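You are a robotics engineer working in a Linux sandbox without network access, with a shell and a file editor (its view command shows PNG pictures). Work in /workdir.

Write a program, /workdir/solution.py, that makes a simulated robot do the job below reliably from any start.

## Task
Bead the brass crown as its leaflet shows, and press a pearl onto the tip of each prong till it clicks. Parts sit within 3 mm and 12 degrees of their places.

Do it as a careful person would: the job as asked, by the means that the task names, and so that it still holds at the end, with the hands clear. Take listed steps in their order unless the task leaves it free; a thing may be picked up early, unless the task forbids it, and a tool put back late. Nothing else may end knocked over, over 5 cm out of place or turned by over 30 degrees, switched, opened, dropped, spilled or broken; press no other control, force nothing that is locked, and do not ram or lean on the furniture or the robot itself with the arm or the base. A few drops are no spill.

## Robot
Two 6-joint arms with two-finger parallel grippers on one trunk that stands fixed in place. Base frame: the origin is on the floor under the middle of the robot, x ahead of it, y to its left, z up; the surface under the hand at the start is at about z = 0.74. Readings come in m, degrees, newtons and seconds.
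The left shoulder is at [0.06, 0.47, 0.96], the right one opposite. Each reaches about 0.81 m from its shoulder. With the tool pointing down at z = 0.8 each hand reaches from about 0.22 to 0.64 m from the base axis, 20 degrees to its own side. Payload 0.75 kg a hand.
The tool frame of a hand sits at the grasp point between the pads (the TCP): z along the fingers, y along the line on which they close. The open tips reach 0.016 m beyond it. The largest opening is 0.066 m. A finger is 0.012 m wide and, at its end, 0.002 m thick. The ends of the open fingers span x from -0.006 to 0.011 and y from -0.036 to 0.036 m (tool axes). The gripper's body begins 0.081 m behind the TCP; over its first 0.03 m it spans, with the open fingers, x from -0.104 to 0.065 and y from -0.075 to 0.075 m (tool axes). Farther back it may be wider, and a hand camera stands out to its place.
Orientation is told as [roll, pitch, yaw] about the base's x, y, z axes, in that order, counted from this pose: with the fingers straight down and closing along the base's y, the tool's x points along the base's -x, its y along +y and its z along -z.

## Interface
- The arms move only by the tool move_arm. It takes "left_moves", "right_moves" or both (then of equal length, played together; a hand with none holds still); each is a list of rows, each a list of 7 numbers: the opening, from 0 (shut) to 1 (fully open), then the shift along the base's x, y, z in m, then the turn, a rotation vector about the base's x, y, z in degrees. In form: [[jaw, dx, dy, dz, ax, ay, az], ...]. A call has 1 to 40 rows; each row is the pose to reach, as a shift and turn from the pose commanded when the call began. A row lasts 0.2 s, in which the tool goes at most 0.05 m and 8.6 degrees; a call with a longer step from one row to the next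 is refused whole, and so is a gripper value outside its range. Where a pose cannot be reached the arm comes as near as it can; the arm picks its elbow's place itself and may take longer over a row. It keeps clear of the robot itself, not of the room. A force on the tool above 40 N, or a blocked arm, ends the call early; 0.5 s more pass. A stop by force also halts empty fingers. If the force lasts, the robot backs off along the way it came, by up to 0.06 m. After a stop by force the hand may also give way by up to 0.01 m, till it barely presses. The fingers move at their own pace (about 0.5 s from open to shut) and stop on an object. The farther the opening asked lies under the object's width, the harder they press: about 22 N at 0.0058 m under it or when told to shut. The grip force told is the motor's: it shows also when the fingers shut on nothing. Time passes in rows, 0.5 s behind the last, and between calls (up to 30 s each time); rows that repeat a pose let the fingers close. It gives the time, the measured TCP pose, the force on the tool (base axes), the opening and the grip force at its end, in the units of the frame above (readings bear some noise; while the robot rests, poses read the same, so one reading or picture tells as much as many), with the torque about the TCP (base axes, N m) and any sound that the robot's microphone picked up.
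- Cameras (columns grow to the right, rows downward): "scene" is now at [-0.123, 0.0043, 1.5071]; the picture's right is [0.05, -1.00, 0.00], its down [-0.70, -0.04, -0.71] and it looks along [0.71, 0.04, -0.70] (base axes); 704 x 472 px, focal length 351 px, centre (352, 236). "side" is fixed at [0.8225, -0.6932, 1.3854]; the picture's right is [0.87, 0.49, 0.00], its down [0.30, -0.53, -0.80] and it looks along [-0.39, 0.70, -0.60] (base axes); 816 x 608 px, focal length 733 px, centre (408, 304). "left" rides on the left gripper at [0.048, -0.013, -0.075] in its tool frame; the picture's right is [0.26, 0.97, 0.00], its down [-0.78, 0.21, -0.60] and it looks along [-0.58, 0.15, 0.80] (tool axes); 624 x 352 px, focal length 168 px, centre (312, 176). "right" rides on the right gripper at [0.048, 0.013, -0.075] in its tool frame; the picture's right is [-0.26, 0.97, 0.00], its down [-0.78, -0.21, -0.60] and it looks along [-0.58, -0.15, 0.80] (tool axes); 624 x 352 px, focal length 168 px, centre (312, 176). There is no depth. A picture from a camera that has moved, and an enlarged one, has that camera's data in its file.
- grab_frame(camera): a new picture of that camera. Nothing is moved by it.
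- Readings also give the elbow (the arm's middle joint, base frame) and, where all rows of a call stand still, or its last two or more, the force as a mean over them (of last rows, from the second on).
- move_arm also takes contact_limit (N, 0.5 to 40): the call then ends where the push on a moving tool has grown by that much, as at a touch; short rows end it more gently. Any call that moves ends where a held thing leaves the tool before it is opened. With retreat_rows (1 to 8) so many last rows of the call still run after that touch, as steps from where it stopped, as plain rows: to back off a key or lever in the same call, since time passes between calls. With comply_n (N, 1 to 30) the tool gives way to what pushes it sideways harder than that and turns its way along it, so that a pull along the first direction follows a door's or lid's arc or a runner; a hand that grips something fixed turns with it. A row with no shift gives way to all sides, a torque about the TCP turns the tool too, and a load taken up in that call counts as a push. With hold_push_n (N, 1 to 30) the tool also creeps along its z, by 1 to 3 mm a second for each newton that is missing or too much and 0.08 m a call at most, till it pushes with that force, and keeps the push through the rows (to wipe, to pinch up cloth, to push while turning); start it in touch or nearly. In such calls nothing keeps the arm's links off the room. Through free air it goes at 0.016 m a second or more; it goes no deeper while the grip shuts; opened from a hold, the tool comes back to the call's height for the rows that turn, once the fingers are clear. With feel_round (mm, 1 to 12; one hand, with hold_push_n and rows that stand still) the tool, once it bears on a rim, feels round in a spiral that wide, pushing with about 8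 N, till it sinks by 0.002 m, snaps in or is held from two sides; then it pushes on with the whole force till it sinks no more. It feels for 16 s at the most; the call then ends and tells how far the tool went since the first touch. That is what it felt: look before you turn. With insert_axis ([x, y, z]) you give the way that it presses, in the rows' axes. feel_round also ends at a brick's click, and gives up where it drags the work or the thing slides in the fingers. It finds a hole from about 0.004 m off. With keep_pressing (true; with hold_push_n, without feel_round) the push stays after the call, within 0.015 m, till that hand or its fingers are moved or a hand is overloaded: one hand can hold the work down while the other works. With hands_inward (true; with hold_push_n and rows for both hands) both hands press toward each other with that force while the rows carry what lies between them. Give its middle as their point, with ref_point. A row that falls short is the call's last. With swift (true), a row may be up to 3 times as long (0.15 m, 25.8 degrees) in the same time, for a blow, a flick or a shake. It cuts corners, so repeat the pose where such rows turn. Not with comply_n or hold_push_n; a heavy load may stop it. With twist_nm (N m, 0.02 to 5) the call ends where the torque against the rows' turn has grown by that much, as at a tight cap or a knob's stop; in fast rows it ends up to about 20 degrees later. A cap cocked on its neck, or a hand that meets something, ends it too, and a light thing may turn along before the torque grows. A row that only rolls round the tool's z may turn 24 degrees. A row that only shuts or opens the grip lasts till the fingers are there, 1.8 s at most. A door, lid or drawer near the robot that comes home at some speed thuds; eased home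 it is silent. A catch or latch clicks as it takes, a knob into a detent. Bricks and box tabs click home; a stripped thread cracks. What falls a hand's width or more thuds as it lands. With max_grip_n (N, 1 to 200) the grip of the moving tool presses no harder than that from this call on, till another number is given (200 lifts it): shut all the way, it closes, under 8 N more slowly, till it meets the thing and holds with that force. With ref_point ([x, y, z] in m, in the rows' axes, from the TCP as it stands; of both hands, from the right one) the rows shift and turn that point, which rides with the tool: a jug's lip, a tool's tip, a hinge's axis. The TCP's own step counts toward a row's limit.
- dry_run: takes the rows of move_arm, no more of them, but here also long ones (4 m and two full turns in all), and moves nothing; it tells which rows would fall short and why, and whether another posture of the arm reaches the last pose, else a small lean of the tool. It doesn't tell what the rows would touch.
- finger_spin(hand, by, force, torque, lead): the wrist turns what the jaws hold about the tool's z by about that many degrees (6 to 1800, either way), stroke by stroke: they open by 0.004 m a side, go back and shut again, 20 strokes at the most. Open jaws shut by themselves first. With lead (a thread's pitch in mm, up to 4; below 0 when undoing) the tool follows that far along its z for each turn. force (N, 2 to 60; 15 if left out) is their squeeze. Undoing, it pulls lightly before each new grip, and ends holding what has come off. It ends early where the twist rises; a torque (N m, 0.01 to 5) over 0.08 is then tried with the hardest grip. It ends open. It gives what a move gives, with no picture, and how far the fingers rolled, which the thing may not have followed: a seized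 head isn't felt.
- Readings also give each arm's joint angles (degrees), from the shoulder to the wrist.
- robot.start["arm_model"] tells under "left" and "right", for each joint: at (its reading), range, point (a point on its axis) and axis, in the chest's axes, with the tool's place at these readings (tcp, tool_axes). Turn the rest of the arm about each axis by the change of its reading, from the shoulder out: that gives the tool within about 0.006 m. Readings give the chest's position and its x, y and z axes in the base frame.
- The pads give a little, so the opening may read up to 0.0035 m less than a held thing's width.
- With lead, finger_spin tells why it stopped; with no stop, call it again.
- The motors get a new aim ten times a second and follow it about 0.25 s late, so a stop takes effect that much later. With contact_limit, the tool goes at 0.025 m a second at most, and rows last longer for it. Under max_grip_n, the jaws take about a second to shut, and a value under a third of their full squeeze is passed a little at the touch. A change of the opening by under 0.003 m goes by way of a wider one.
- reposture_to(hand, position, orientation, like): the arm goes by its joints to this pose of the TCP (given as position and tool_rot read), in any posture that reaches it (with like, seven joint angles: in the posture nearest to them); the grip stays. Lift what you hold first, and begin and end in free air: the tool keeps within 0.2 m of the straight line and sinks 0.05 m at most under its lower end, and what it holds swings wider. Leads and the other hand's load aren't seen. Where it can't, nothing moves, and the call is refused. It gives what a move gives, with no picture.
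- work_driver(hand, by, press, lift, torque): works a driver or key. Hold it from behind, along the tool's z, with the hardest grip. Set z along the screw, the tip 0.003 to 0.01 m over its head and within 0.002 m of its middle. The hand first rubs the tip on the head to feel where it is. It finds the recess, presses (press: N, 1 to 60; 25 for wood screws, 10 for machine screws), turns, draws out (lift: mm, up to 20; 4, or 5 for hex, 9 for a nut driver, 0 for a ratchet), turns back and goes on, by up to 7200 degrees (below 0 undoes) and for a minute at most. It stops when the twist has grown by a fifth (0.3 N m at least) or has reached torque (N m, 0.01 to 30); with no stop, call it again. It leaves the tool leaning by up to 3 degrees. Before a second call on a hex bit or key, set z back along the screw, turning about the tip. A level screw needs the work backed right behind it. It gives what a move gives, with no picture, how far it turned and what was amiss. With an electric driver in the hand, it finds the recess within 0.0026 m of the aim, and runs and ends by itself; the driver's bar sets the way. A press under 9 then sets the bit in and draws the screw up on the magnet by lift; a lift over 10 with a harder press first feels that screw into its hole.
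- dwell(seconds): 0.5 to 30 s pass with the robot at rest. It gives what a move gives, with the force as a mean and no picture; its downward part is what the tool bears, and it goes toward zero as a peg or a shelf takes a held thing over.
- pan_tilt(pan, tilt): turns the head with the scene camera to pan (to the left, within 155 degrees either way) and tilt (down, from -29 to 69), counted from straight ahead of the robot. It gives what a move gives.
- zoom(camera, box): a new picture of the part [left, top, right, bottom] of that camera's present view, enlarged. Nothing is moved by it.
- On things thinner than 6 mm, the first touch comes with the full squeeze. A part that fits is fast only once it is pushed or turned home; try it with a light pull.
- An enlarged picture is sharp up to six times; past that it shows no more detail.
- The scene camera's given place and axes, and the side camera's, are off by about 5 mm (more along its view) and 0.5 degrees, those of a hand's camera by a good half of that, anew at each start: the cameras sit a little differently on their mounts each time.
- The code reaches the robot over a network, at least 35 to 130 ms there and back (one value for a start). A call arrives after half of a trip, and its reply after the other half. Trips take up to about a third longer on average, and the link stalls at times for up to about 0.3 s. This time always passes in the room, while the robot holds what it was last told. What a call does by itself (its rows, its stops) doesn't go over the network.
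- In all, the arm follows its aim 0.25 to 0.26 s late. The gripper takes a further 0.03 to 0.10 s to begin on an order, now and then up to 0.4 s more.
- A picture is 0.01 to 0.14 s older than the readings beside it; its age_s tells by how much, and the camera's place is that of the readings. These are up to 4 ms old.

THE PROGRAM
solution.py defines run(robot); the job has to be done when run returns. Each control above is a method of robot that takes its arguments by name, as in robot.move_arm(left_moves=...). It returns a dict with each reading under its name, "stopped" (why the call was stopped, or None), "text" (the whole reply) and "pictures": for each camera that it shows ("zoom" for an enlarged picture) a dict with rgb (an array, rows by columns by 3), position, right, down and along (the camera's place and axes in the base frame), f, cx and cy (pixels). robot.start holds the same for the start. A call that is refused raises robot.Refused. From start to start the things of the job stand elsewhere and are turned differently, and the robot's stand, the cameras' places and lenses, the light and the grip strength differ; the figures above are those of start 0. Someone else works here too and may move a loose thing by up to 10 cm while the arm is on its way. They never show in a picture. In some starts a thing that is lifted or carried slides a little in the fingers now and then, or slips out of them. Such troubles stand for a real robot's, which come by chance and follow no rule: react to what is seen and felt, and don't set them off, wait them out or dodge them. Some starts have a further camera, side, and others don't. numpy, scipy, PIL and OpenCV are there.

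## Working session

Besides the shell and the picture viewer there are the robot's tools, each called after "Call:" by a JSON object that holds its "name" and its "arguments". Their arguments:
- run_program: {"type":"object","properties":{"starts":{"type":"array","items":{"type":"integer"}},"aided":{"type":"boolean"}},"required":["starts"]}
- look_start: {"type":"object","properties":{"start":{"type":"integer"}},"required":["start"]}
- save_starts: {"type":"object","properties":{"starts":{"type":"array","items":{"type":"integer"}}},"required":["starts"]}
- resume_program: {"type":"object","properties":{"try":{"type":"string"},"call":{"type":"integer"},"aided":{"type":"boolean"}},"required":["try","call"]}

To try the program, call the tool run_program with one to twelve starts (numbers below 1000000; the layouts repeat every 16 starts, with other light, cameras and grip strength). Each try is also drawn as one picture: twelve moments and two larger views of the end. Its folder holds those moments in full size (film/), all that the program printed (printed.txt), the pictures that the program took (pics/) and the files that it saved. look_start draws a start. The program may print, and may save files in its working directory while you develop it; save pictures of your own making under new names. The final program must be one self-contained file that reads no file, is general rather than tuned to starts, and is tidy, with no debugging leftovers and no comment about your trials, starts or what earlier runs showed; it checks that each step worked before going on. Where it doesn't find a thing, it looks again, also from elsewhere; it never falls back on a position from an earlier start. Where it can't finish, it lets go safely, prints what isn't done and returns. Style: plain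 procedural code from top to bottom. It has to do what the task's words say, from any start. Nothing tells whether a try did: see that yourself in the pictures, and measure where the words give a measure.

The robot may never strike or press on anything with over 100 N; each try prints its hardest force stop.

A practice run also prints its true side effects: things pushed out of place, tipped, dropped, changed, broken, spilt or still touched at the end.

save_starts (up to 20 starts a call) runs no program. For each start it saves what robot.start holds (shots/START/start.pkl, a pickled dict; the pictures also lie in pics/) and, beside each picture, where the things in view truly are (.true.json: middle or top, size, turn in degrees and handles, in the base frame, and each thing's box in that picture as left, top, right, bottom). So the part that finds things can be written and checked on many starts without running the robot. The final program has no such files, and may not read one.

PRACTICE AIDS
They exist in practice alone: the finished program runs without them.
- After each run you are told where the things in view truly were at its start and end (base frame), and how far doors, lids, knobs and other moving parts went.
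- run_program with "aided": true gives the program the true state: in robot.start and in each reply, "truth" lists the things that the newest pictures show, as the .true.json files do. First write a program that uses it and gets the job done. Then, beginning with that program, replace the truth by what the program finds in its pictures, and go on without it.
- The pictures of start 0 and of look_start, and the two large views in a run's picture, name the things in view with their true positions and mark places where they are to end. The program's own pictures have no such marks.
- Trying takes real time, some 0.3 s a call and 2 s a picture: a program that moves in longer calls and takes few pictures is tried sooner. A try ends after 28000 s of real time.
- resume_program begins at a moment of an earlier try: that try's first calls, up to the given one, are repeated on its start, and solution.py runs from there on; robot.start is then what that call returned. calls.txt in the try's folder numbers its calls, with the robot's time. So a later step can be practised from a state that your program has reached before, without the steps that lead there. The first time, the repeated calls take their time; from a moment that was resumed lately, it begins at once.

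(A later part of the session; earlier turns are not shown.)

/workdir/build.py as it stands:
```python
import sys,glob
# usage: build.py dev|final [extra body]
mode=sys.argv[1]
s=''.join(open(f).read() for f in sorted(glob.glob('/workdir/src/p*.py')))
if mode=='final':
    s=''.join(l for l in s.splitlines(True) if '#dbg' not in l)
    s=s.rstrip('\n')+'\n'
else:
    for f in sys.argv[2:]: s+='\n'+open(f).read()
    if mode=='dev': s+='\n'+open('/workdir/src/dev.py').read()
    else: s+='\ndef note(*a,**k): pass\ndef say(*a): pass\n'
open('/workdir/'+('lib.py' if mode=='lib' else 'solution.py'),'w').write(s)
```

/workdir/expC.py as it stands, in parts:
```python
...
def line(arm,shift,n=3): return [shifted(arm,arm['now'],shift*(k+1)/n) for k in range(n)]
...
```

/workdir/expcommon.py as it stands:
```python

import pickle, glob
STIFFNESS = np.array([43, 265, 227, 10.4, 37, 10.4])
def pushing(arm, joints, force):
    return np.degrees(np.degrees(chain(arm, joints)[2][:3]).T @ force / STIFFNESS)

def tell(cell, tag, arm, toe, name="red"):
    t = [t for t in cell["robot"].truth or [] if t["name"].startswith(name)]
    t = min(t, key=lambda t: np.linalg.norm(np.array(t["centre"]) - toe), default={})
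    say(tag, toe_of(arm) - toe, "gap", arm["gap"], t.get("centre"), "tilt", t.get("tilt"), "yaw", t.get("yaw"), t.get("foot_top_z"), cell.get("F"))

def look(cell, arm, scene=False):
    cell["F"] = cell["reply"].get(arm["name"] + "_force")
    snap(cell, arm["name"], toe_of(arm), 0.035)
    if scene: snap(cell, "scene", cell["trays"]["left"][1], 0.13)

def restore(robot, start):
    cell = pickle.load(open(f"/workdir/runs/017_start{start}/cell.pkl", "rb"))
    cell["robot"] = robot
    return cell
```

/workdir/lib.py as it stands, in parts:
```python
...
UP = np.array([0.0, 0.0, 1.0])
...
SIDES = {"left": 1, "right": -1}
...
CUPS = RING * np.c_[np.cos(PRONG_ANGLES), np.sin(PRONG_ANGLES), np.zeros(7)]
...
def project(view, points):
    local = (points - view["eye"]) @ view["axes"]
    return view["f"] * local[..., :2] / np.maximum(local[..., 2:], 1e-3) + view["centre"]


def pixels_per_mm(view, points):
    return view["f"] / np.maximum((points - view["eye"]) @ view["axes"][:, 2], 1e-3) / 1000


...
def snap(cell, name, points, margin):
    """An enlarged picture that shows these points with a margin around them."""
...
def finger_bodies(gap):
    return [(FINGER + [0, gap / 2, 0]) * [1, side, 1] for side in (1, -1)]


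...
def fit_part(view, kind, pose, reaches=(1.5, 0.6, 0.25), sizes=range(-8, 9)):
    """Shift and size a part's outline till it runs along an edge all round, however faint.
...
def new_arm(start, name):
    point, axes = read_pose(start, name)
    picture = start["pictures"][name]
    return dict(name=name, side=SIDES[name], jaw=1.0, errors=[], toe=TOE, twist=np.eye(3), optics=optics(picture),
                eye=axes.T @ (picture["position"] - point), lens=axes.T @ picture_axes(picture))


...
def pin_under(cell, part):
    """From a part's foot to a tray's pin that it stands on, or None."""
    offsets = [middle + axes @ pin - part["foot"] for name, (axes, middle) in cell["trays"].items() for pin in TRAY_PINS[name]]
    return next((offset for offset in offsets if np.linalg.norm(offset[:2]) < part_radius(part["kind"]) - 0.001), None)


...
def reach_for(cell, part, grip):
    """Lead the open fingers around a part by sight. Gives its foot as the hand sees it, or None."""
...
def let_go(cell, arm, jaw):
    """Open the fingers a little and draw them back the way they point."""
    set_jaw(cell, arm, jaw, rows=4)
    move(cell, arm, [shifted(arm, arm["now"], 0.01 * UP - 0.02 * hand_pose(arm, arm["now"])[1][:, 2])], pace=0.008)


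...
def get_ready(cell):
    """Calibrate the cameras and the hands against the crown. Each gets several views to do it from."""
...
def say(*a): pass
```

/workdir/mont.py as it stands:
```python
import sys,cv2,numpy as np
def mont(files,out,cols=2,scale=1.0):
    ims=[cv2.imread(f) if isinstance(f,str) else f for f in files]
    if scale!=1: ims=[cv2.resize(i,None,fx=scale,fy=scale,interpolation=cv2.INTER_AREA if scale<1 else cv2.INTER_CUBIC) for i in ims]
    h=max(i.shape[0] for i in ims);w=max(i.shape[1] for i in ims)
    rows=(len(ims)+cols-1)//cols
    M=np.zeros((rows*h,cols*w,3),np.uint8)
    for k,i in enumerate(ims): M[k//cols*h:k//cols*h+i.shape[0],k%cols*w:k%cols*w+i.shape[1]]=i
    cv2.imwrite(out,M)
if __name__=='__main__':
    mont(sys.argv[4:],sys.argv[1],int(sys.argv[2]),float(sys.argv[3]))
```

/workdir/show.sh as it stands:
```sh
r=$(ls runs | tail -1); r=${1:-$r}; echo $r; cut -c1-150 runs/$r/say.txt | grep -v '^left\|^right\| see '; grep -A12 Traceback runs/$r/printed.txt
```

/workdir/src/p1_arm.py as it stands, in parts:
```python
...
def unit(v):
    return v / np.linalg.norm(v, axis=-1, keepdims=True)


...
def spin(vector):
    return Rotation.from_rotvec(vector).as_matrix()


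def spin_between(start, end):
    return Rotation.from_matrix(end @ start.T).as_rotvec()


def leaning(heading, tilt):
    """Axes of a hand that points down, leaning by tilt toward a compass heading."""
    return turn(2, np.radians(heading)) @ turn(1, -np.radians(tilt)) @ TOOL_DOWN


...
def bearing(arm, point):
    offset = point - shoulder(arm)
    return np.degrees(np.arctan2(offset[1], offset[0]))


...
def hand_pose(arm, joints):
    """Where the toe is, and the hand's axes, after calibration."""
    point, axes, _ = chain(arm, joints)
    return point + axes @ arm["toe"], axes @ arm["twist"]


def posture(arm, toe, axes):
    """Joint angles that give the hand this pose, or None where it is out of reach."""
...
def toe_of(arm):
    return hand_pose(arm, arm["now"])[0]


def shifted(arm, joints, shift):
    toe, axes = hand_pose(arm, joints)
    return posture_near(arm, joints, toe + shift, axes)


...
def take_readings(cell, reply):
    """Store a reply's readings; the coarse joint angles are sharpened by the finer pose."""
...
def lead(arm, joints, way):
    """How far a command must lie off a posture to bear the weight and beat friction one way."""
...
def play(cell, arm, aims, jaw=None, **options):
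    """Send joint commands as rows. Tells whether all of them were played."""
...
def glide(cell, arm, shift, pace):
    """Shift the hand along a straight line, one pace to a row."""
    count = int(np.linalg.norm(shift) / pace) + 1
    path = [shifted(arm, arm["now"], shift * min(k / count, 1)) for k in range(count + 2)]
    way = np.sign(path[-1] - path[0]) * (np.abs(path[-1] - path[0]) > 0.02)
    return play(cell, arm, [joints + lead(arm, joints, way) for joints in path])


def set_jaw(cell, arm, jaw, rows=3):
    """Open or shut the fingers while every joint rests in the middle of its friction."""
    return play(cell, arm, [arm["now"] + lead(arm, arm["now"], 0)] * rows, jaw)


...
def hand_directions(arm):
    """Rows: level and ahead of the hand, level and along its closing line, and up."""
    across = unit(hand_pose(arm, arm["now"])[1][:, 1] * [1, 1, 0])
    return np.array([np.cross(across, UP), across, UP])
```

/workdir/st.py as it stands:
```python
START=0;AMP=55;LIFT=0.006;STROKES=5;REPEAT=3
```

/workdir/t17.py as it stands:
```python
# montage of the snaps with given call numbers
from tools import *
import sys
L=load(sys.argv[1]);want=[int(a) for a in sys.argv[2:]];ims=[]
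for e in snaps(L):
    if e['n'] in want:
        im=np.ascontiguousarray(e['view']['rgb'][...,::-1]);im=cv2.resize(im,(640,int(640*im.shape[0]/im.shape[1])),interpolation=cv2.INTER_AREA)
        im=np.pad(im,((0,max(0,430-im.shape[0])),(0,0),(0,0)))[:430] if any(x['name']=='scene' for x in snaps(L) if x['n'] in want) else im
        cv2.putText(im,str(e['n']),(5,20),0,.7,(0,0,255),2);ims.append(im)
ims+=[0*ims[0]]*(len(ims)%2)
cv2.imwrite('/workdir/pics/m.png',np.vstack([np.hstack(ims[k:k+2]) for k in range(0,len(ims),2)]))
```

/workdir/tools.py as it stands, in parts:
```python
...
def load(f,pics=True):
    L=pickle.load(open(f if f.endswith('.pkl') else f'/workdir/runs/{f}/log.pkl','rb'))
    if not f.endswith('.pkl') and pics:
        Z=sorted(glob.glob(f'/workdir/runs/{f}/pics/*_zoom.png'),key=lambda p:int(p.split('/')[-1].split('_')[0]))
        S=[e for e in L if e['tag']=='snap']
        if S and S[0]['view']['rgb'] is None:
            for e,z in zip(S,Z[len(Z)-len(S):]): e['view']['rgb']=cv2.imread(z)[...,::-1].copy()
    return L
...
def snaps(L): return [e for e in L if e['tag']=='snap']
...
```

View /workdir/pics/m.png

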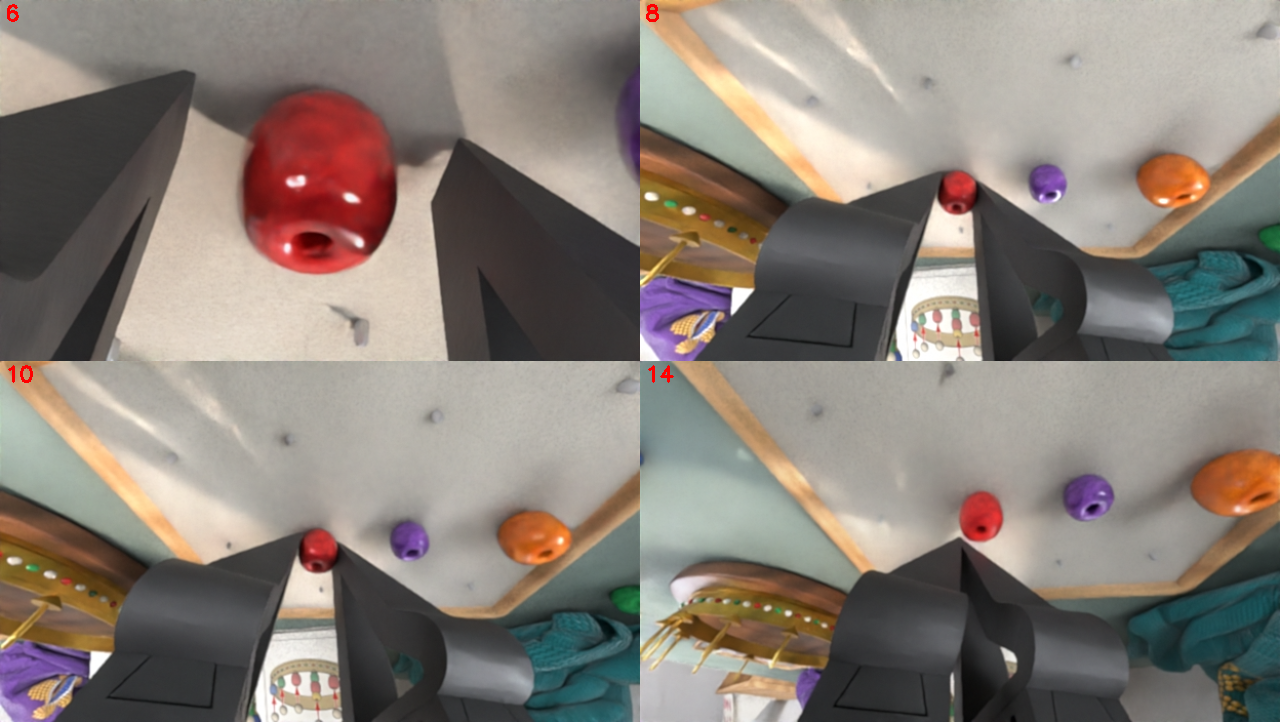

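```bash
cd /workdir; python3 - <<'E'
from tools import *
print([e['n'] for e in snaps(load('028_start0'))])
E
python3 t17.py 028_start0 12 22; python3 - <<'E'
import cv2,glob
fs=sorted(glob.glob('/workdir/runs/028_start0/film/*'));print(fs)
E
```

```text
[2, 4, 12, 14, 16, 20, 22, 24, 26, 28, 30, 33]
['/workdir/runs/028_start0/film/00_43s.png', '/workdir/runs/028_start0/film/01_49s.png', '/workdir/runs/028_start0/film/02_54s.png', '/workdir/runs/028_start0/film/03_54s.png', '/workdir/runs/028_start0/film/04_62s.png', '/workdir/runs/028_start0/film/05_67s.png', '/workdir/runs/028_start0/film/06_73s.png', '/workdir/runs/028_start0/film/07_79s.png', '/workdir/runs/028_start0/film/08_88s.png', '/workdir/runs/028_start0/film/09_88s.png', '/workdir/runs/028_start0/film/10_97s.png', '/workdir/runs/028_start0/film/11_101s.png']
```

View /workdir/pics/m.png

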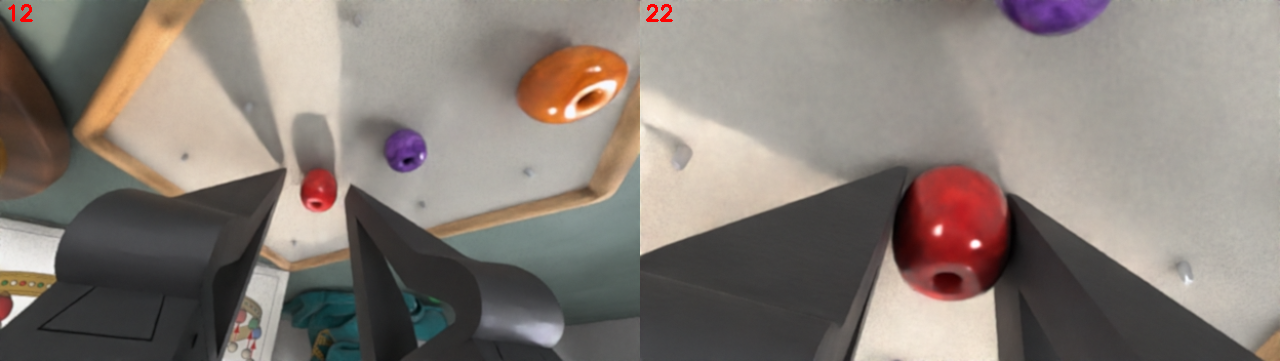

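```bash
cd /workdir; cat > expI.py <<'E'
def run(robot):
    global grip_offset
    cell = restore(robot, START)
    part = next(p for p in cell["parts"] if p["kind"] in ("red", "green", "blue") and pin_under(cell, p) is not None)
    pin = pin_under(cell, part) * [1, 1, 0]
    arm = cell["arms"]["left"]
    def grip_offset(kind, heading, tilt): return 0.0097 * UP + leaning(heading, tilt) @ np.array([GX, 0, GZ])
    b = bearing(arm, part["foot"])
    heading = b + (np.degrees(np.arctan2(pin[1], pin[0])) - b) % 180 - 90
    easy = np.cross(UP, unit(pin))
    for tilt in range(4, 40, 2):
        grip = dict(arm=arm, heading=heading, tilt=tilt, foot=part["foot"], jaw=0.5, joints=posture(arm, part["foot"] + grip_offset(0, heading, tilt), leaning(heading, tilt)))
        if all(posture(arm, part["foot"] + [0.01, -0.005, 0], spin(np.radians(a) * easy) @ leaning(heading, tilt)) is not None for a in (min(ANGLES), max(ANGLES))): break
    say("pin", pin, part["kind"], part["foot"], grip["tilt"], grip["heading"])
    foot = reach_for(cell, part, grip)
    set_jaw(cell, arm, 0, rows=4)
    toe, axes = hand_pose(arm, arm["now"])
    pivot = foot + pin + 0.003 * UP
    held = axes.T @ (foot + 0.0097 * UP - toe) * [1, 0, 1]
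    def at(angle):
        r = spin(np.radians(angle) * easy)
        return posture(arm, pivot + r @ (toe - pivot), r @ axes)
    def roll(a, b):
        path = [at(x) for x in np.linspace(a, b, int(abs(b - a) / 2) + 2)]
        return [q + lead(arm, q, np.sign(q - p) * (np.abs(q - p) > 0.02)) + pushing(arm, q, -PRESS * UP) for p, q in zip(path, path[1:])]
    def track(held):
        t, a = hand_pose(arm, arm["now"])
        view = snap(cell, arm["name"], t, 0.022)
        (_, f), share = fit_part(view, "red", (np.eye(3), t + a @ held - 0.0097 * UP), (3, 1, 0.3), sizes=(0,))
        return a.T @ (f + 0.0097 * UP - t), share
    first, share = track(held)
    now = first
    tell(cell, "grip", arm, toe)
    for a, b in zip([0] + ANGLES, ANGLES):
        play(cell, arm, roll(a, b))
        r = cell["reply"]
        now, share = track(now)
        t = min([t for t in robot.truth if t["name"].startswith("red")], key=lambda t: np.linalg.norm(np.array(t["centre"]) - toe))
        T, A = hand_pose(arm, arm["now"])
        low = min((T + A @ [0, s * (arm["gap"] / 2 + 0.0015), 0])[2] for s in (1, -1)) - foot[2]
        say("roll", b, "%.0f" % np.degrees(spin_between(axes, A) @ easy), "tilt", t["tilt"], t["centre"], "drift", now - first, "%.2f" % share, "gap %.1f low %.1f" % (1000 * arm["gap"], 1000 * low), "Fz", r["left_force"][2], "T %.2f" % (np.array(r["left_torque"]) @ easy))
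        if arm["gap"] < 0.01: return
    glide(cell, arm, 0.016 * UP, 0.004)
    snap(cell, "left", toe_of(arm), 0.09)
    tell(cell, "lift", arm, toe)
E
echo "START=0;GX=0.0062;GZ=0.0075;PRESS=3;ANGLES=[8,16,24,32,40,32,20,8,0,-8,-16,0]" > st.py; python3 build.py dev expcommon.py st.py expI.py
```

```text
(no output)
```

Call:
{"name": "resume_program", "arguments": {"try": "017_start0", "call": 18, "aided": true}}

```text
start 0: the program ran to its end; ended at 77 s after 33 calls; force stops 0; side effects: none; picture: runs/031_start0/film.png
truly, at the start (base frame, m): blue crown bead middle [0.414, 0.231, 0.747], turned -51.0 degrees; green crown bead middle [0.465, 0.237, 0.747], turned 153.0 degrees; red crown bead middle [0.388, 0.153, 0.749], turned 123.0 degrees; green crown bead middle [0.602, 0.353, 0.747], turned 108.0 degrees; red crown bead middle [0.435, -0.115, 0.749], turned -16.0 degrees; yellow crown bead middle [0.458, 0.307, 0.745], turned -120.0 degrees; red crown bead middle [0.579, 0.165, 0.756], turned 46.0 degrees; green crown bead middle [0.661, 0.337, 0.747], turned 171.0 degrees; blue crown bead middle [0.457, 0.076, 0.747], turned 129.0 degrees; pearl middle [0.61, -0.303, 0.753], turned -147.0 degrees; pearl middle [0.528, -0.3, 0.753], turned 169.0 degrees; pearl middle [0.426, -0.294, 0.747], turned 79.0 degrees; pearl middle [0.654, -0.236, 0.753], turned -150.0 degrees; pearl middle [0.438, -0.249, 0.747], turned -5.0 degrees; pearl middle [0.427, -0.159, 0.747], turned 171.0 degrees; pearl middle [0.416, -0.381, 0.747], turned 136.0 degrees
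truly, at the end (base frame, m): blue crown bead middle [0.414, 0.231, 0.747], turned -51.0 degrees; green crown bead middle [0.465, 0.237, 0.747], turned 153.0 degrees; red crown bead middle [0.388, 0.153, 0.749], turned 123.0 degrees; green crown bead middle [0.602, 0.353, 0.747], turned 108.0 degrees; red crown bead middle [0.435, -0.115, 0.749], turned -16.0 degrees; yellow crown bead middle [0.458, 0.307, 0.745], turned -120.0 degrees; red crown bead middle [0.559, 0.174, 0.756], turned 55.0 degrees; green crown bead middle [0.661, 0.337, 0.747], turned 171.0 degrees; blue crown bead middle [0.457, 0.076, 0.747], turned 129.0 degrees; pearl middle [0.61, -0.303, 0.753], turned -147.0 degrees; pearl middle [0.528, -0.3, 0.753], turned 169.0 degrees; pearl middle [0.426, -0.294, 0.747], turned 79.0 degrees; pearl middle [0.654, -0.236, 0.753], turned -150.0 degrees; pearl middle [0.438, -0.249, 0.747], turned -5.0 degrees; pearl middle [0.427, -0.159, 0.747], turned 171.0 degrees; pearl middle [0.416, -0.381, 0.747], turned 136.0 degrees
wall 131 cpu 4
```

```bash
cd /workdir; sh show.sh | cut -c1-170 | grep -v "^left_\|^right_" | head -30
```

```text
031_start0
   0 pin [-1.6 -4.5 -0.0] red [577.5 159.8 746.0] 26 -19.3027
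   8 before grip [-0.3 0.2 -0.2]
  10 grip [0.0 0.0 0.0] gap 0.0179 [0.577, 0.166, 0.756] tilt 1 yaw 51.0000 [0.746, 0.765] None
  12 roll 8 7 tilt 7 [0.573, 0.166, 0.756] drift [1.3 0.1 0.9] 0.31 gap 17.1 low 0.1 Fz 6.8000 T -0.33
  14 roll 16 15 tilt 13 [0.573, 0.165, 0.756] drift [2.2 0.3 1.5] 0.30 gap 17.5 low 0.5 Fz 7.8000 T -0.30
  16 roll 24 23 tilt 22 [0.573, 0.164, 0.756] drift [3.2 0.7 2.2] 0.24 gap 17.5 low 0.5 Fz 9.1000 T -0.25
  18 roll 32 31 tilt 29 [0.572, 0.163, 0.757] drift [4.2 1.1 2.8] 0.21 gap 17.6 low -0.0 Fz 10.1000 T -0.41
  20 roll 40 39 tilt 37 [0.571, 0.163, 0.757] drift [4.5 1.0 3.0] 0.19 gap 17.7 low 0.2 Fz 11.9000 T -0.31
  22 roll 32 31 tilt 32 [0.57, 0.164, 0.757] drift [4.3 -0.1 3.1] 0.19 gap 17.4 low 1.1 Fz 1.1000 T 0.36
  24 roll 20 19 tilt 22 [0.569, 0.165, 0.757] drift [4.4 0.5 3.0] 0.23 gap 17.5 low 1.7 Fz 1.8000 T 0.26
  26 roll 8 8 tilt 11 [0.57, 0.166, 0.756] drift [5.3 1.1 3.6] 0.23 gap 17.9 low 1.7 Fz -0.9000 T 0.20
  28 roll 0 -0 tilt 3 [0.57, 0.167, 0.756] drift [3.9 0.4 2.7] 0.26 gap 17.3 low 2.5 Fz -1.0000 T 0.11
  30 roll -8 -8 tilt 1 [0.569, 0.168, 0.756] drift [3.8 0.6 2.6] 0.22 gap 17.3 low 0.4 Fz -0.3000 T 0.24
  31 stopped: stopped in row 5 (left hand): the held thing left the tool; the commanded pose is now the measured one time: 76.0
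  33 roll -16 -13 tilt 4 [0.559, 0.174, 0.756] drift [3.2 1.8 2.0] 0.10 gap 0.0 low 0.9 Fz -1.0000 T -0.06
```

```bash
cd /workdir; python3 build.py lib; cat > t29.py <<'E'
from tools import *
import sys
L=load(sys.argv[1]);first=None
for e in snaps(L):
    arm=e['arm']
    if arm['jaw']!=0: continue
    toe,axes=hand_pose(arm,arm['now'])
    c=[x for x in L if x['tag']=='call' and x['n']<=e['n'] and x['r'].get('truth')][-1]
    t=min([t for t in c['r']['truth'] if t['name'].startswith('red')],key=lambda t:np.linalg.norm(np.array(t['centre'])-toe))
    b=np.array(t['centre'])
    if first is None: first=(b,toe,axes); off=toe+axes@np.array([-0.0062,0,-0.0075])-b
    print(e['n'],'bead in hand',np.round(1000*axes.T@(b+off-toe),1),'bead',np.round(1000*(b-first[0])),'pad',np.round(1000*(toe+axes@np.array([-0.0062,0,-0.0075])-first[0]-off),1))
E
python3 t29.py 031_start0; python3 t17.py 031_start0 10 14 20 28
```

```text
10 bead in hand [-6.2 -0.  -7.5] bead [0. 0. 0.] pad [0. 0. 0.]
12 bead in hand [-2.2 -1.2 -9. ] bead [-4.  0.  0.] pad [ 0.4 -0.2  0.5]
14 bead in hand [-1.4 -1.3 -7.8] bead [-4. -1.  0.] pad [ 0.5 -1.6  2. ]
16 bead in hand [-0.7 -1.9 -7.4] bead [-4. -2.  0.] pad [ 0.9 -2.7  3. ]
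18 bead in hand [-0.9 -1.5 -8.2] bead [-5. -3.  1.] pad [-0.  -4.1  3.2]
20 bead in hand [-0.4 -1.2 -7.2] bead [-6. -3.  1.] pad [-1.4 -5.4  3.9]
22 bead in hand [ 0.8 -1.5 -7.6] bead [-7. -2.  1.] pad [-1.  -4.1  4.3]
24 bead in hand [ 0.9 -2.  -8.3] bead [-8. -1.  1.] pad [-1.2 -2.1  3.8]
26 bead in hand [ 0.1 -1.5 -8.2] bead [-7.  0.  0.] pad [-0.9 -0.7  2.2]
28 bead in hand [ 0.2 -0.7 -8.5] bead [-7.  1.  0.] pad [-0.9 -0.4  1.8]
30 bead in hand [ 0.7  0.3 -9.6] bead [-8.  2.  0.] pad [-1.3 -0.5  1. ]
33 bead in hand [ 12.1   1.7 -16.4] bead [-18.   8.   0.] pad [ 0.6 -0.3  0.2]
```

View /workdir/pics/m.png

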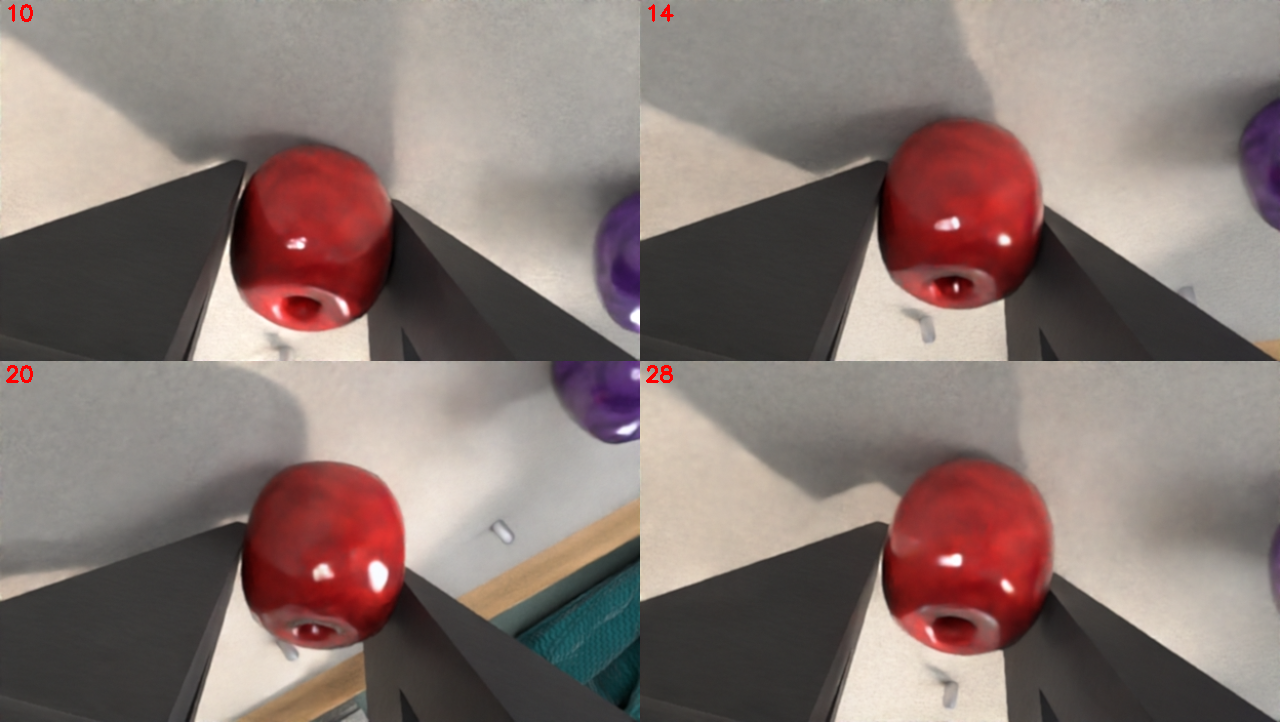

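```bash
cd /workdir; sed -i 's/return posture(arm, pivot + r @ (toe - pivot), r @ axes)/return posture(arm, pivot + LIFT * UP + r @ (toe - pivot), r @ axes)/; s/pivot = foot + pin + 0.003 \* UP/pivot = foot + PIVOT * unit(pin)/' expI.py
echo "START=0;GX=0.0075;GZ=0.007;PRESS=-1;LIFT=0.004;PIVOT=-0.004;ANGLES=[-6,-12,-18,-24,-12,0]" > st.py; python3 build.py dev expcommon.py st.py expI.py
```

```text
(no output)
```

Call:
{"name": "resume_program", "arguments": {"try": "017_start0", "call": 18, "aided": true}}

```text
start 0: the program ran to its end; ended at 64 s after 20 calls; force stops 0; side effects: none; picture: runs/032_start0/film.png
truly, at the start (base frame, m): blue crown bead middle [0.414, 0.231, 0.747], turned -51.0 degrees; green crown bead middle [0.465, 0.237, 0.747], turned 153.0 degrees; red crown bead middle [0.388, 0.153, 0.749], turned 123.0 degrees; green crown bead middle [0.602, 0.353, 0.747], turned 108.0 degrees; red crown bead middle [0.435, -0.115, 0.749], turned -16.0 degrees; yellow crown bead middle [0.458, 0.307, 0.745], turned -120.0 degrees; red crown bead middle [0.579, 0.165, 0.756], turned 46.0 degrees; green crown bead middle [0.661, 0.337, 0.747], turned 171.0 degrees; blue crown bead middle [0.457, 0.076, 0.747], turned 129.0 degrees; pearl middle [0.61, -0.303, 0.753], turned -147.0 degrees; pearl middle [0.528, -0.3, 0.753], turned 169.0 degrees; pearl middle [0.426, -0.294, 0.747], turned 79.0 degrees; pearl middle [0.654, -0.236, 0.753], turned -150.0 degrees; pearl middle [0.438, -0.249, 0.747], turned -5.0 degrees; pearl middle [0.427, -0.159, 0.747], turned 171.0 degrees; pearl middle [0.416, -0.381, 0.747], turned 136.0 degrees
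truly, at the end (base frame, m): blue crown bead middle [0.414, 0.231, 0.747], turned -51.0 degrees; green crown bead middle [0.465, 0.237, 0.747], turned 153.0 degrees; red crown bead middle [0.388, 0.153, 0.749], turned 123.0 degrees; green crown bead middle [0.602, 0.353, 0.747], turned 108.0 degrees; red crown bead middle [0.435, -0.115, 0.749], turned -16.0 degrees; yellow crown bead middle [0.458, 0.307, 0.745], turned -120.0 degrees; red crown bead middle [0.561, 0.175, 0.756], turned 45.0 degrees; green crown bead middle [0.661, 0.337, 0.747], turned 171.0 degrees; blue crown bead middle [0.457, 0.076, 0.747], turned 129.0 degrees; pearl middle [0.61, -0.303, 0.753], turned -147.0 degrees; pearl middle [0.528, -0.3, 0.753], turned 169.0 degrees; pearl middle [0.426, -0.294, 0.747], turned 79.0 degrees; pearl middle [0.654, -0.236, 0.753], turned -150.0 degrees; pearl middle [0.438, -0.249, 0.747], turned -5.0 degrees; pearl middle [0.427, -0.159, 0.747], turned 171.0 degrees; pearl middle [0.416, -0.381, 0.747], turned 136.0 degrees
wall 72 cpu 3
```

```bash
cd /workdir; sh show.sh | cut -c1-170 | grep -v "^left_\|^right_" | head -30; python3 t29.py $(ls runs | tail -1)
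```

```text
032_start0
   0 pin [-1.6 -4.5 -0.0] red [577.5 159.8 746.0] 10 -19.3027
   9 before grip [-0.2 0.4 -0.8]
  11 grip [0.0 0.0 0.0] gap 0.0179 [0.578, 0.165, 0.756] tilt 0 yaw 52.0000 [0.746, 0.765] None
  13 roll -6 -6 tilt 1 [0.576, 0.166, 0.756] drift [1.3 -0.0 0.9] 0.39 gap 18.5 low 2.4 Fz -5.2000 T 0.29
  15 roll -12 -12 tilt 0 [0.574, 0.168, 0.756] drift [3.9 0.0 2.8] 0.32 gap 18.6 low 3.5 Fz -4.7000 T 0.25
  17 roll -18 -18 tilt 1 [0.571, 0.169, 0.756] drift [6.4 0.4 4.5] 0.27 gap 18.9 low 4.3 Fz 3.5000 T 0.24
  18 stopped: stopped in row 4 (left hand): the held thing left the tool; the commanded pose is now the measured one time: 62.8
  20 roll -24 -24 tilt 1 [0.561, 0.175, 0.756] drift [8.2 -3.4 6.6] 0.09 gap 0.1 low 5.4 Fz 0.7000 T -0.00
11 bead in hand [-6.2  0.  -7.5] bead [0. 0. 0.] pad [0. 0. 0.]
13 bead in hand [-4.9 -0.2 -7.2] bead [-2.  1.  0.] pad [-0.8  0.8  0.5]
15 bead in hand [-1.4  0.7 -5.7] bead [-4.  3.  0.] pad [0.1 1.4 2.6]
17 bead in hand [ 1.7  1.1 -4.5] bead [-7.  4.  0.] pad [0.  1.8 4.3]
20 bead in hand [11.2 -0.6 -7.4] bead [-17.  10.   0.] pad [-0.1  6.   2.2]
```

```bash
cd /workdir; for r in 019_start5 025_start5 023_start10 022_start0 024_start0 027_start0 ; do echo $r; python3 t29.py $r | cut -c1-90 | head -9; done; python3 - <<'E'
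from tools import *
for r in '019_start5 025_start5 023_start10 032_start0'.split():
    L=load(r); print(r,max(x['r'].get('left_grip_force',0) for x in L if x['tag']=='call'), [x['r'].get('left_grip_force') for x in L if x['tag']=='call' and x['name']=='move_arm'][-8:])
E
```

```text
019_start5
14 bead in hand [-6.2  0.  -7.5] bead [0. 0. 0.] pad [0. 0. 0.]
16 bead in hand [-6.4 -2.6 -8.8] bead [-1. -1.  1.] pad [-0.2  0.9 -1. ]
19 bead in hand [-7.9  1.2 -6.4] bead [-3. -1.  0.] pad [-5.1 -1.6  0.7]
21 bead in hand [-5.5 -1.8 -8.8] bead [-1.  0.  1.] pad [ 0.3  0.9 -0.7]
24 bead in hand [-8.2  0.7 -6.5] bead [-3. -2.  0.] pad [-5.2 -2.1  0.7]
26 bead in hand [ -4.7  -2.7 -11. ] bead [-1.  0.  3.] pad [ 1.2  0.7 -1.1]
29 bead in hand [-7.3  0.5 -8.7] bead [-5. -3.  2.] pad [-6.  -2.7  0.7]
31 bead in hand [ -5.4  -2.3 -11.9] bead [0. 1. 4.] pad [ 1.3  1.4 -0.9]
34 bead in hand [ -7.1   0.1 -10.7] bead [-5. -4.  4.] pad [-5.4 -3.   0.8]
025_start5
12 bead in hand [-6.2  0.  -7.5] bead [0. 0. 0.] pad [0. 0. 0.]
14 bead in hand [ -4.9  -1.  -10.1] bead [-3.  1.  0.] pad [-2.4  2.5 -2.7]
17 bead in hand [-7.2  2.7 -6.7] bead [0. 0. 0.] pad [ 1.6 -2.5 -0.1]
19 bead in hand [ -6.3  -2.2 -11.5] bead [-3.  1.  3.] pad [-3.7  1.9 -1.5]
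22 bead in hand [-8.9  1.6 -7.8] bead [2. 0. 1.] pad [ 1.6 -2.9  0. ]
24 bead in hand [ -8.3  -2.3 -12.5] bead [-2.  2.  4.] pad [-3.6  1.2 -1.6]
27 bead in hand [-11.    2.3  -8.4] bead [2. 1. 2.] pad [ 0.8 -3.9  0.1]
29 bead in hand [-11.   -1.9 -13.6] bead [-3.  4.  4.] pad [-5.6  0.7 -2.8]
32 bead in hand [-11.6   2.1 -11.7] bead [ 1. -2.  5.] pad [-1.4 -6.5  0. ]
023_start10
9 bead in hand [-6.2  0.  -7.5] bead [0. 0. 0.] pad [0. 0. 0.]
11 bead in hand [-10.7   0.5 -11.5] bead [-3.  0.  1.] pad [-3.5  2.6 -4.4]
14 bead in hand [-4.1 -0.6 -5.8] bead [-2.  3. -1.] pad [-0.3  2.7  1.2]
16 bead in hand [ -9.3  -0.1 -12.5] bead [-4.  2.  1.] pad [-3.   3.7 -4.5]
19 bead in hand [-3.2 -0.6 -7.1] bead [-1.  6.  0.] pad [1.3 4.6 1.4]
21 bead in hand [ -9.2   0.1 -12.7] bead [-4.  2.  1.] pad [-3.   3.4 -4.7]
24 bead in hand [-3.5 -0.7 -7. ] bead [-1.  6.  0.] pad [1.2 4.8 1.4]
26 bead in hand [ -9.   -0.6 -12.4] bead [-5.  2.  1.] pad [-3.5  3.7 -4.2]
29 bead in hand [-4.4 -0.4 -6.6] bead [0. 5. 0.] pad [1.3 4.5 1.4]
022_start0
11 bead in hand [-6.2  0.  -7.5] bead [0. 0. 0.] pad [0. 0. 0.]
13 bead in hand [-6.2 -1.3 -7.2] bead [-1. -2.  0.] pad [-0.7 -0.9  0.7]
16 bead in hand [-5.7  0.8 -6.3] bead [-4.  0.  0.] pad [-4.  -0.4  1.4]
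18 bead in hand [-1.6 -0.6 -8.5] bead [-5.  1.  0.] pad [-0.4 -0.1  0.5]
21 bead in hand [ 0.2  1.1 -7.7] bead [-9.  3.  0.] pad [-3.4  0.2  1.7]
24 bead in hand [ 10.6   2.1 -13.1] bead [-18.  10.   0.] pad [-2.2  1.7 -0.4]
27 bead in hand [ 11.7  -0.4 -13.5] bead [-23.  10.   0.] pad [-5.4  3.2 -1.3]
024_start0
8 bead in hand [-6.2 -0.  -7.5] bead [0. 0. 0.] pad [0. 0. 0.]
10 bead in hand [-6.5  1.8 -8.2] bead [-3.  1.  0.] pad [-4.5  0.4 -1.2]
13 bead in hand [-3.9 -0.7 -6.7] bead [0. 3. 0.] pad [1.6 1.9 1.7]
15 bead in hand [-5.4  1.8 -9.2] bead [-4.  4.  0.] pad [-4.9  2.  -1.4]
18 bead in hand [-1.3 -1.7 -8. ] bead [-1.  6.  0.] pad [2.4 2.6 1.7]
20 bead in hand [ -4.1   1.9 -10.9] bead [-4.  6.  1.] pad [-4.2  2.2 -1.2]
23 bead in hand [  0.7  -1.2 -10.2] bead [-3.  8.  0.] pad [0.4 1.5 1.1]
25 bead in hand [  8.1   0.5 -19.8] bead [-12.  17.   1.] pad [-6.4 -0.8 -1.7]
29 bead in hand [ 15.1  -4.2 -21.5] bead [-13.  23.   1.] pad [-1.5 -0.1 -0.4]
027_start0
10 bead in hand [-6.2 -0.  -7.5] bead [0. 0. 0.] pad [0. 0. 0.]
12 bead in hand [ -3.8  -0.5 -11. ] bead [-6.  3.  1.] pad [-3.2  1.8 -2. ]
15 bead in hand [ 10.6   3.  -13.7] bead [-22.   8.   1.] pad [-7.9 -3.  -2.4]
019_start5 33.5 [33.2, 33.4, 3.5, 33.5, 33.0, 5.7, 32.9, 32.7]
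025_start5 33.8 [33.6, 33.2, 33.0, 32.7, 32.8, 33.0, 33.8, 33.3]
023_start10 26.5 [26.1, 26.0, 5.3, 25.7, 26.4, 6.0, 25.6, 25.9]
032_start0 22.3 [0.1, 0.1, 0.0, 22.3, 21.4, 21.6, 22.2, 17.3]Traceback (most recent call last):
  File "/workdir/t29.py", line 6, in <module>
    if arm['jaw']!=0: continue
       ~~~^^^^^^^
KeyError: 'jaw'
Traceback (most recent call last):
  File "/workdir/t29.py", line 6, in <module>
    if arm['jaw']!=0: continue
       ~~~^^^^^^^
KeyError: 'jaw'
Traceback (most recent call last):
  File "/workdir/t29.py", line 6, in <module>
    if arm['jaw']!=0: continue
       ~~~^^^^^^^
KeyError: 'jaw'
```

```bash
cd /workdir; cat > t30.py <<'E'
from tools import *
import sys
ims=[]
for a in sys.argv[1:]:
    r,n=a.split(':');e=[e for e in snaps(load(r)) if e['n']==int(n)][0]
    v=e['view'];arm=e['arm'];toe,axes=hand_pose(arm,arm['now'])
    c=project(v,toe+axes@np.array([-.006,0,-.007]));s=pixels_per_mm(v,toe)
    k=11/s
    M=np.array([[k,0,210-k*c[0]],[0,k,180-k*c[1]]],float)
    im=cv2.warpAffine(np.ascontiguousarray(v['rgb'][...,::-1]),M,(420,360),flags=cv2.INTER_CUBIC)
    for b in finger_bodies(arm['gap']):
        p=project(v,b@axes.T+toe)@M[:,:2].T+M[:,2]
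        for i,j in((1,2),(1,5),(2,4),(0,3),(0,1)): cv2.line(im,tuple(p[i].astype(int).tolist()),tuple(p[j].astype(int).tolist()),(0,255,255),1)
    cv2.circle(im,(210,180),3,(0,255,0),-1)
    cv2.putText(im,a,(5,20),0,.6,(0,0,255),2);ims.append(im)
ims+=[0*ims[0]]*(-len(ims)%3)
cv2.imwrite('/workdir/pics/m.png',np.vstack([np.hstack(ims[k:k+3]) for k in range(0,len(ims),3)]))
E
python3 t30.py 032_start0:11 032_start0:15 031_start0:10 025_start5:12 019_start5:14 023_start10:9
```

```text
(no output)
```

View /workdir/pics/m.png

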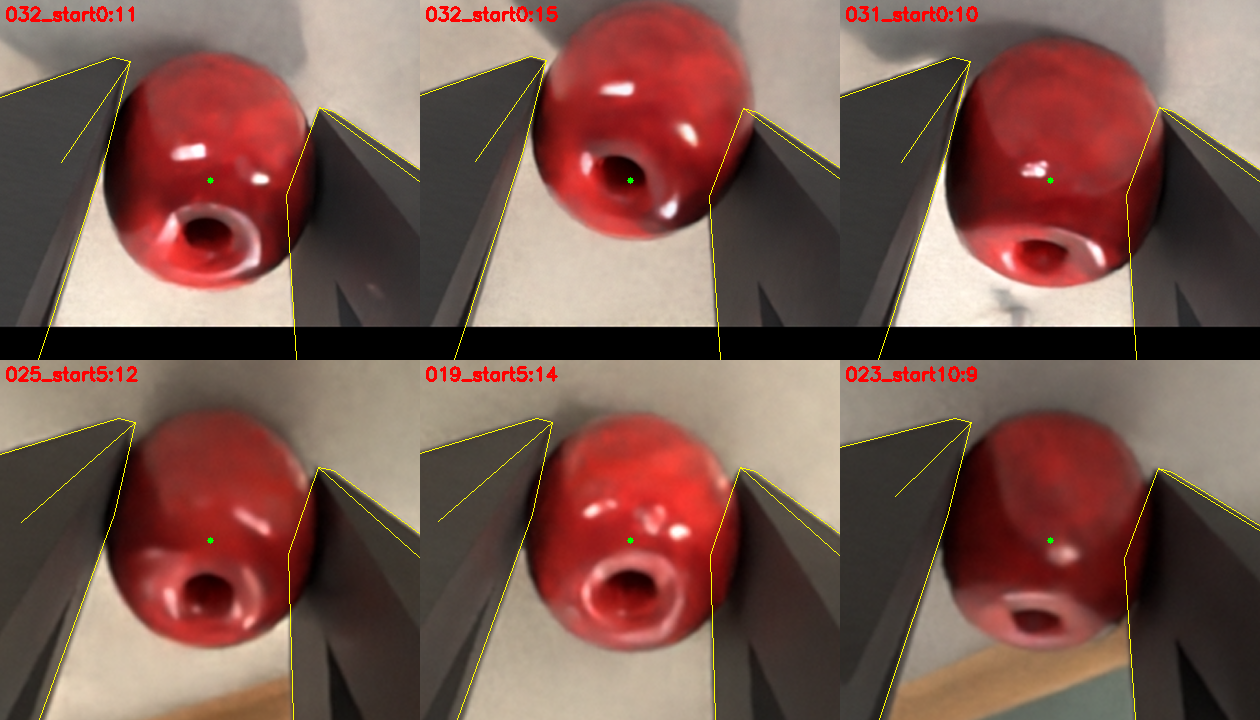

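```bash
cd /workdir; python3 - <<'E'
from tools import *
for r,p in (('015_start0',(.579,.165)),('017_start0',(.579,.165)),('020_start0',(.579,.165)),('017_start5',(.526,.256))):
    L=load(r); last=np.array([*p,.756]); out=[]
    for x in L:
        if x['tag']=='call' and x['r'].get('truth'):
            c=[t for t in x['r']['truth'] if t['name'].startswith('red')]
            if not c: continue
            t=min(c,key=lambda t:np.linalg.norm(np.array(t['centre'])-last))
            d=np.linalg.norm(np.array(t['centre'])-last)
            if 0.0015<d<0.1:
                last=np.array(t['centre']); out.append('%d:%s t%d g%.1f'%(x['n'],np.round(1000*(last-[*p,.756])).astype(int).tolist(),t['tilt'],1000*x['r'].get('left_finger_gap',0)))
    print(r,' '.join(out[:12]))
E
```

```text
015_start0 29:[-1, 1, -1] t3 g0.0 30:[-3, 2, 3] t3 g18.0 33:[-3, 3, 0] t2 g17.7 34:[-11, 12, 0] t1 g0.0 38:[-13, 13, 0] t10 g0.0 39:[-17, 13, 0] t10 g0.0
017_start0 28:[-3, 2, 4] t2 g18.1 30:[-1, 3, 0] t6 g0.1 36:[0, 4, -1] t1 g0.1 38:[4, 4, -1] t0 g0.1 39:[7, 5, -1] t0 g0.0 44:[8, 4, 0] t2 g0.1
020_start0 
017_start5 27:[-2, 0, 6] t2 g17.7 29:[1, -2, 13] t4 g17.8 30:[2, -3, 16] t5 g17.8 33:[1, -3, 1] t1 g17.3 36:[-2, -3, 0] t2 g17.3 38:[-4, -2, 1] t1 g17.3 45:[-7, 1, 10] t3 g17.4 48:[-12, -77, 6] t25 g17.4
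```

```bash
cd /workdir; cat > expJ.py <<'E'
def run(robot):
    global grip_offset
    cell = restore(robot, START)
    part = min((p for p in cell["parts"] if p["kind"] == "red" and pin_under(cell, p) is None), key=lambda p: -p["foot"][1] + 5 * (p["foot"][0] > .55))
    arm = cell["arms"]["left"]
    heading = bearing(arm, part["foot"]); tilt = 10
    for GX, GZ in GRIPS:
        def grip_offset(kind, heading, tilt): return 0.0097 * UP + leaning(heading, tilt) @ np.array([GX, 0, GZ])
        grip = dict(arm=arm, heading=heading, tilt=tilt, foot=part["foot"], jaw=0.5, joints=posture(arm, part["foot"] + grip_offset(0, heading, tilt), leaning(heading, tilt)))
        foot = reach_for(cell, part, grip)
        set_jaw(cell, arm, 0, rows=4)
        toe, axes = hand_pose(arm, arm["now"])
        held = axes.T @ (foot + 0.0097 * UP - toe) * [1, 0, 1]
        def track(held):
            t, a = hand_pose(arm, arm["now"])
            view = snap(cell, arm["name"], t, 0.022)
            (_, f), share = fit_part(view, "red", (np.eye(3), t + a @ held - 0.0097 * UP), (3, 1, 0.3), sizes=(0,))
            return a.T @ (f + 0.0097 * UP - t), share
        first, share = track(held); now = first
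        say("grip", held, first, arm["gap"])
        q = arm["now"]; way = np.sign(shifted(arm, q, -0.005 * UP) - q) * [0, 1, 1, 0, 1, 0]
        for press in (2, 4, 6, 9, 12, 16, 20):
            play(cell, arm, [q + lead(arm, q, way) + pushing(arm, q, -press * UP)] * 3)
            r = cell["reply"]
            now, share = track(now)
            say("press", press, "toe", hand_directions(arm) @ (toe_of(arm) - toe), "drift", now - first, "%.2f" % share, "gap %.1f" % (1000 * arm["gap"]), "F", r["left_force"])
            if arm["gap"] < 0.01 or abs(now - first).max() > 0.003: break
        set_jaw(cell, arm, 0); let_go(cell, arm, 0.5)
E
echo "START=0;GRIPS=[(0.0062,0.005),(0.009,0.005)]" > st.py; python3 build.py dev expcommon.py st.py expJ.py
```

```text
(no output)
```

Call:
{"name": "resume_program", "arguments": {"try": "017_start0", "call": 18}}

```text
start 0: the program ran to its end; ended at 100 s after 57 calls; force stops 0; side effects: none; picture: runs/033_start0/film.png
truly, at the start (base frame, m): blue crown bead middle [0.414, 0.231, 0.747], turned -51.0 degrees; green crown bead middle [0.465, 0.237, 0.747], turned 153.0 degrees; red crown bead middle [0.388, 0.153, 0.749], turned 123.0 degrees; green crown bead middle [0.602, 0.353, 0.747], turned 108.0 degrees; red crown bead middle [0.435, -0.115, 0.749], turned -16.0 degrees; yellow crown bead middle [0.458, 0.307, 0.745], turned -120.0 degrees; red crown bead middle [0.579, 0.165, 0.756], turned 46.0 degrees; green crown bead middle [0.661, 0.337, 0.747], turned 171.0 degrees; blue crown bead middle [0.457, 0.076, 0.747], turned 129.0 degrees; pearl middle [0.61, -0.303, 0.753], turned -147.0 degrees; pearl middle [0.528, -0.3, 0.753], turned 169.0 degrees; pearl middle [0.426,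 -0.294, 0.747], turned 79.0 degrees; pearl middle [0.654, -0.236, 0.753], turned -150.0 degrees; pearl middle [0.438, -0.249, 0.747], turned -5.0 degrees; pearl middle [0.427, -0.159, 0.747], turned 171.0 degrees; pearl middle [0.416, -0.381, 0.747], turned 136.0 degrees
truly, at the end (base frame, m): blue crown bead middle [0.414, 0.231, 0.747], turned -51.0 degrees; green crown bead middle [0.465, 0.237, 0.747], turned 153.0 degrees; red crown bead middle [0.388, 0.153, 0.749], turned 124.0 degrees; green crown bead middle [0.602, 0.353, 0.747], turned 108.0 degrees; red crown bead middle [0.435, -0.115, 0.749], turned -16.0 degrees; yellow crown bead middle [0.458, 0.307, 0.745], turned -120.0 degrees; red crown bead middle [0.579, 0.165, 0.756], turned 47.0 degrees; green crown bead middle [0.661, 0.337, 0.747], turned 171.0 degrees; blue crown bead middle [0.457, 0.076, 0.747], turned 129.0 degrees; pearl middle [0.61, -0.303, 0.753], turned -147.0 degrees; pearl middle [0.528, -0.3, 0.753], turned 169.0 degrees; pearl middle [0.426, -0.294, 0.747], turned 79.0 degrees; pearl middle [0.654, -0.236, 0.753], turned -150.0 degrees; pearl middle [0.438, -0.249, 0.747], turned -5.0 degrees; pearl middle [0.427, -0.159, 0.747], turned 171.0 degrees; pearl middle [0.416, -0.381, 0.747], turned 136.0 degrees
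wall 163 cpu 6
```

```bash
cd /workdir; sh show.sh | cut -c1-170 | grep -v "^left_\|^right_" | head -30
```

```text
033_start0
   9 before grip [0.7 -0.4 -0.1]
  11 grip [-7.2 -0.0 -4.9] [-6.9 0.0 -4.7] 0.0179
  13 press 2 toe [0.0 0.1 -0.1] drift [0.0 -0.0 0.0] 0.45 gap 17.9 F [-5.3, 5.0, 7.8]
  15 press 4 toe [0.1 0.1 -0.0] drift [0.0 -0.0 0.0] 0.46 gap 17.9 F [-8.5, 8.6, 10.3]
  17 press 6 toe [0.3 0.2 -0.0] drift [0.0 -0.0 0.0] 0.46 gap 17.9 F [-2.4, 2.7, 13.2]
  19 press 9 toe [0.4 0.3 -0.1] drift [0.0 0.0 0.0] 0.47 gap 17.9 F [-4.3, 5.0, 16.4]
  21 press 12 toe [0.4 0.3 -0.2] drift [-0.1 0.0 -0.0] 0.45 gap 17.9 F [-6.1, 6.1, 17.8]
  23 press 16 toe [0.4 0.3 -0.4] drift [-0.2 0.0 -0.1] 0.44 gap 17.9 F [-2.9, 2.9, 19.3]
  25 press 20 toe [-0.1 0.2 -2.1] drift [-1.5 0.1 -1.1] 0.38 gap 17.9 F [-0.3, 0.1, 20.0]
  38 before grip [0.6 0.1 2.1]
  40 grip [-10.2 -0.0 -6.9] [-10.0 0.1 -6.8] 0.0180
  42 press 2 toe [0.2 0.0 -0.3] drift [0.0 -0.0 0.0] 0.41 gap 18.0 F [-3.5, 4.2, 8.5]
  44 press 4 toe [0.3 0.0 -0.2] drift [0.0 0.0 0.0] 0.43 gap 18.0 F [-8.1, 8.8, 10.7]
  46 press 6 toe [0.5 0.0 -0.2] drift [0.0 -0.0 0.0] 0.43 gap 18.0 F [0.6, -0.5, 14.2]
  48 press 9 toe [0.4 0.2 -0.2] drift [0.0 -0.0 0.0] 0.42 gap 18.0 F [-5.5, 5.3, 17.3]
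  50 press 12 toe [0.4 0.2 -0.2] drift [0.0 -0.0 0.0] 0.42 gap 18.0 F [-5.8, 5.3, 17.2]
  52 press 16 toe [0.4 0.2 -0.5] drift [-0.2 0.0 -0.1] 0.43 gap 18.0 F [-5.4, 4.9, 19.9]
  54 press 20 toe [0.4 0.2 -0.5] drift [-0.1 0.0 -0.1] 0.44 gap 18.0 F [-3.2, 3.4, 24.1]
```

```bash
cd /workdir; cat >> expcommon.py <<'E'

def fresh(robot):
    cell = dict(robot=robot, arms={name: new_arm(robot.start, name) for name in SIDES},
                stacks=[[] for _ in CUPS], busy=None, heard="", failed=[], unseen=[], unclicked=[])
    take_readings(cell, robot.start)
    assert get_ready(cell)
    pickle.dump({k: v for k, v in cell.items() if k not in ("robot", "reply")}, open("cell.pkl", "wb"))
    say("ready")
    return cell
E
sed -i 's/cell = restore(robot, START)/cell = fresh(robot) if START is None else restore(robot, START)/' expI.py
sed -i 's|cell = pickle.load(open(f"/workdir/runs/017_start{start}/cell.pkl", "rb"))|cell = pickle.load(open(sorted(glob.glob(f"/workdir/runs/*_start{start}/cell.pkl"))[0], "rb"))|' expcommon.py
sed -i 's/say("roll", b,/say("roll", r["left_grip_force"], b,/' expI.py
echo "START=None;GX=0.0068;GZ=0.007;PRESS=2;LIFT=0.0;PIVOT=-0.004;ANGLES=[-7,-14,-21,-10,0,-21,0]" > st.py; python3 build.py dev expcommon.py st.py expI.py
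```

```text
(no output)
```

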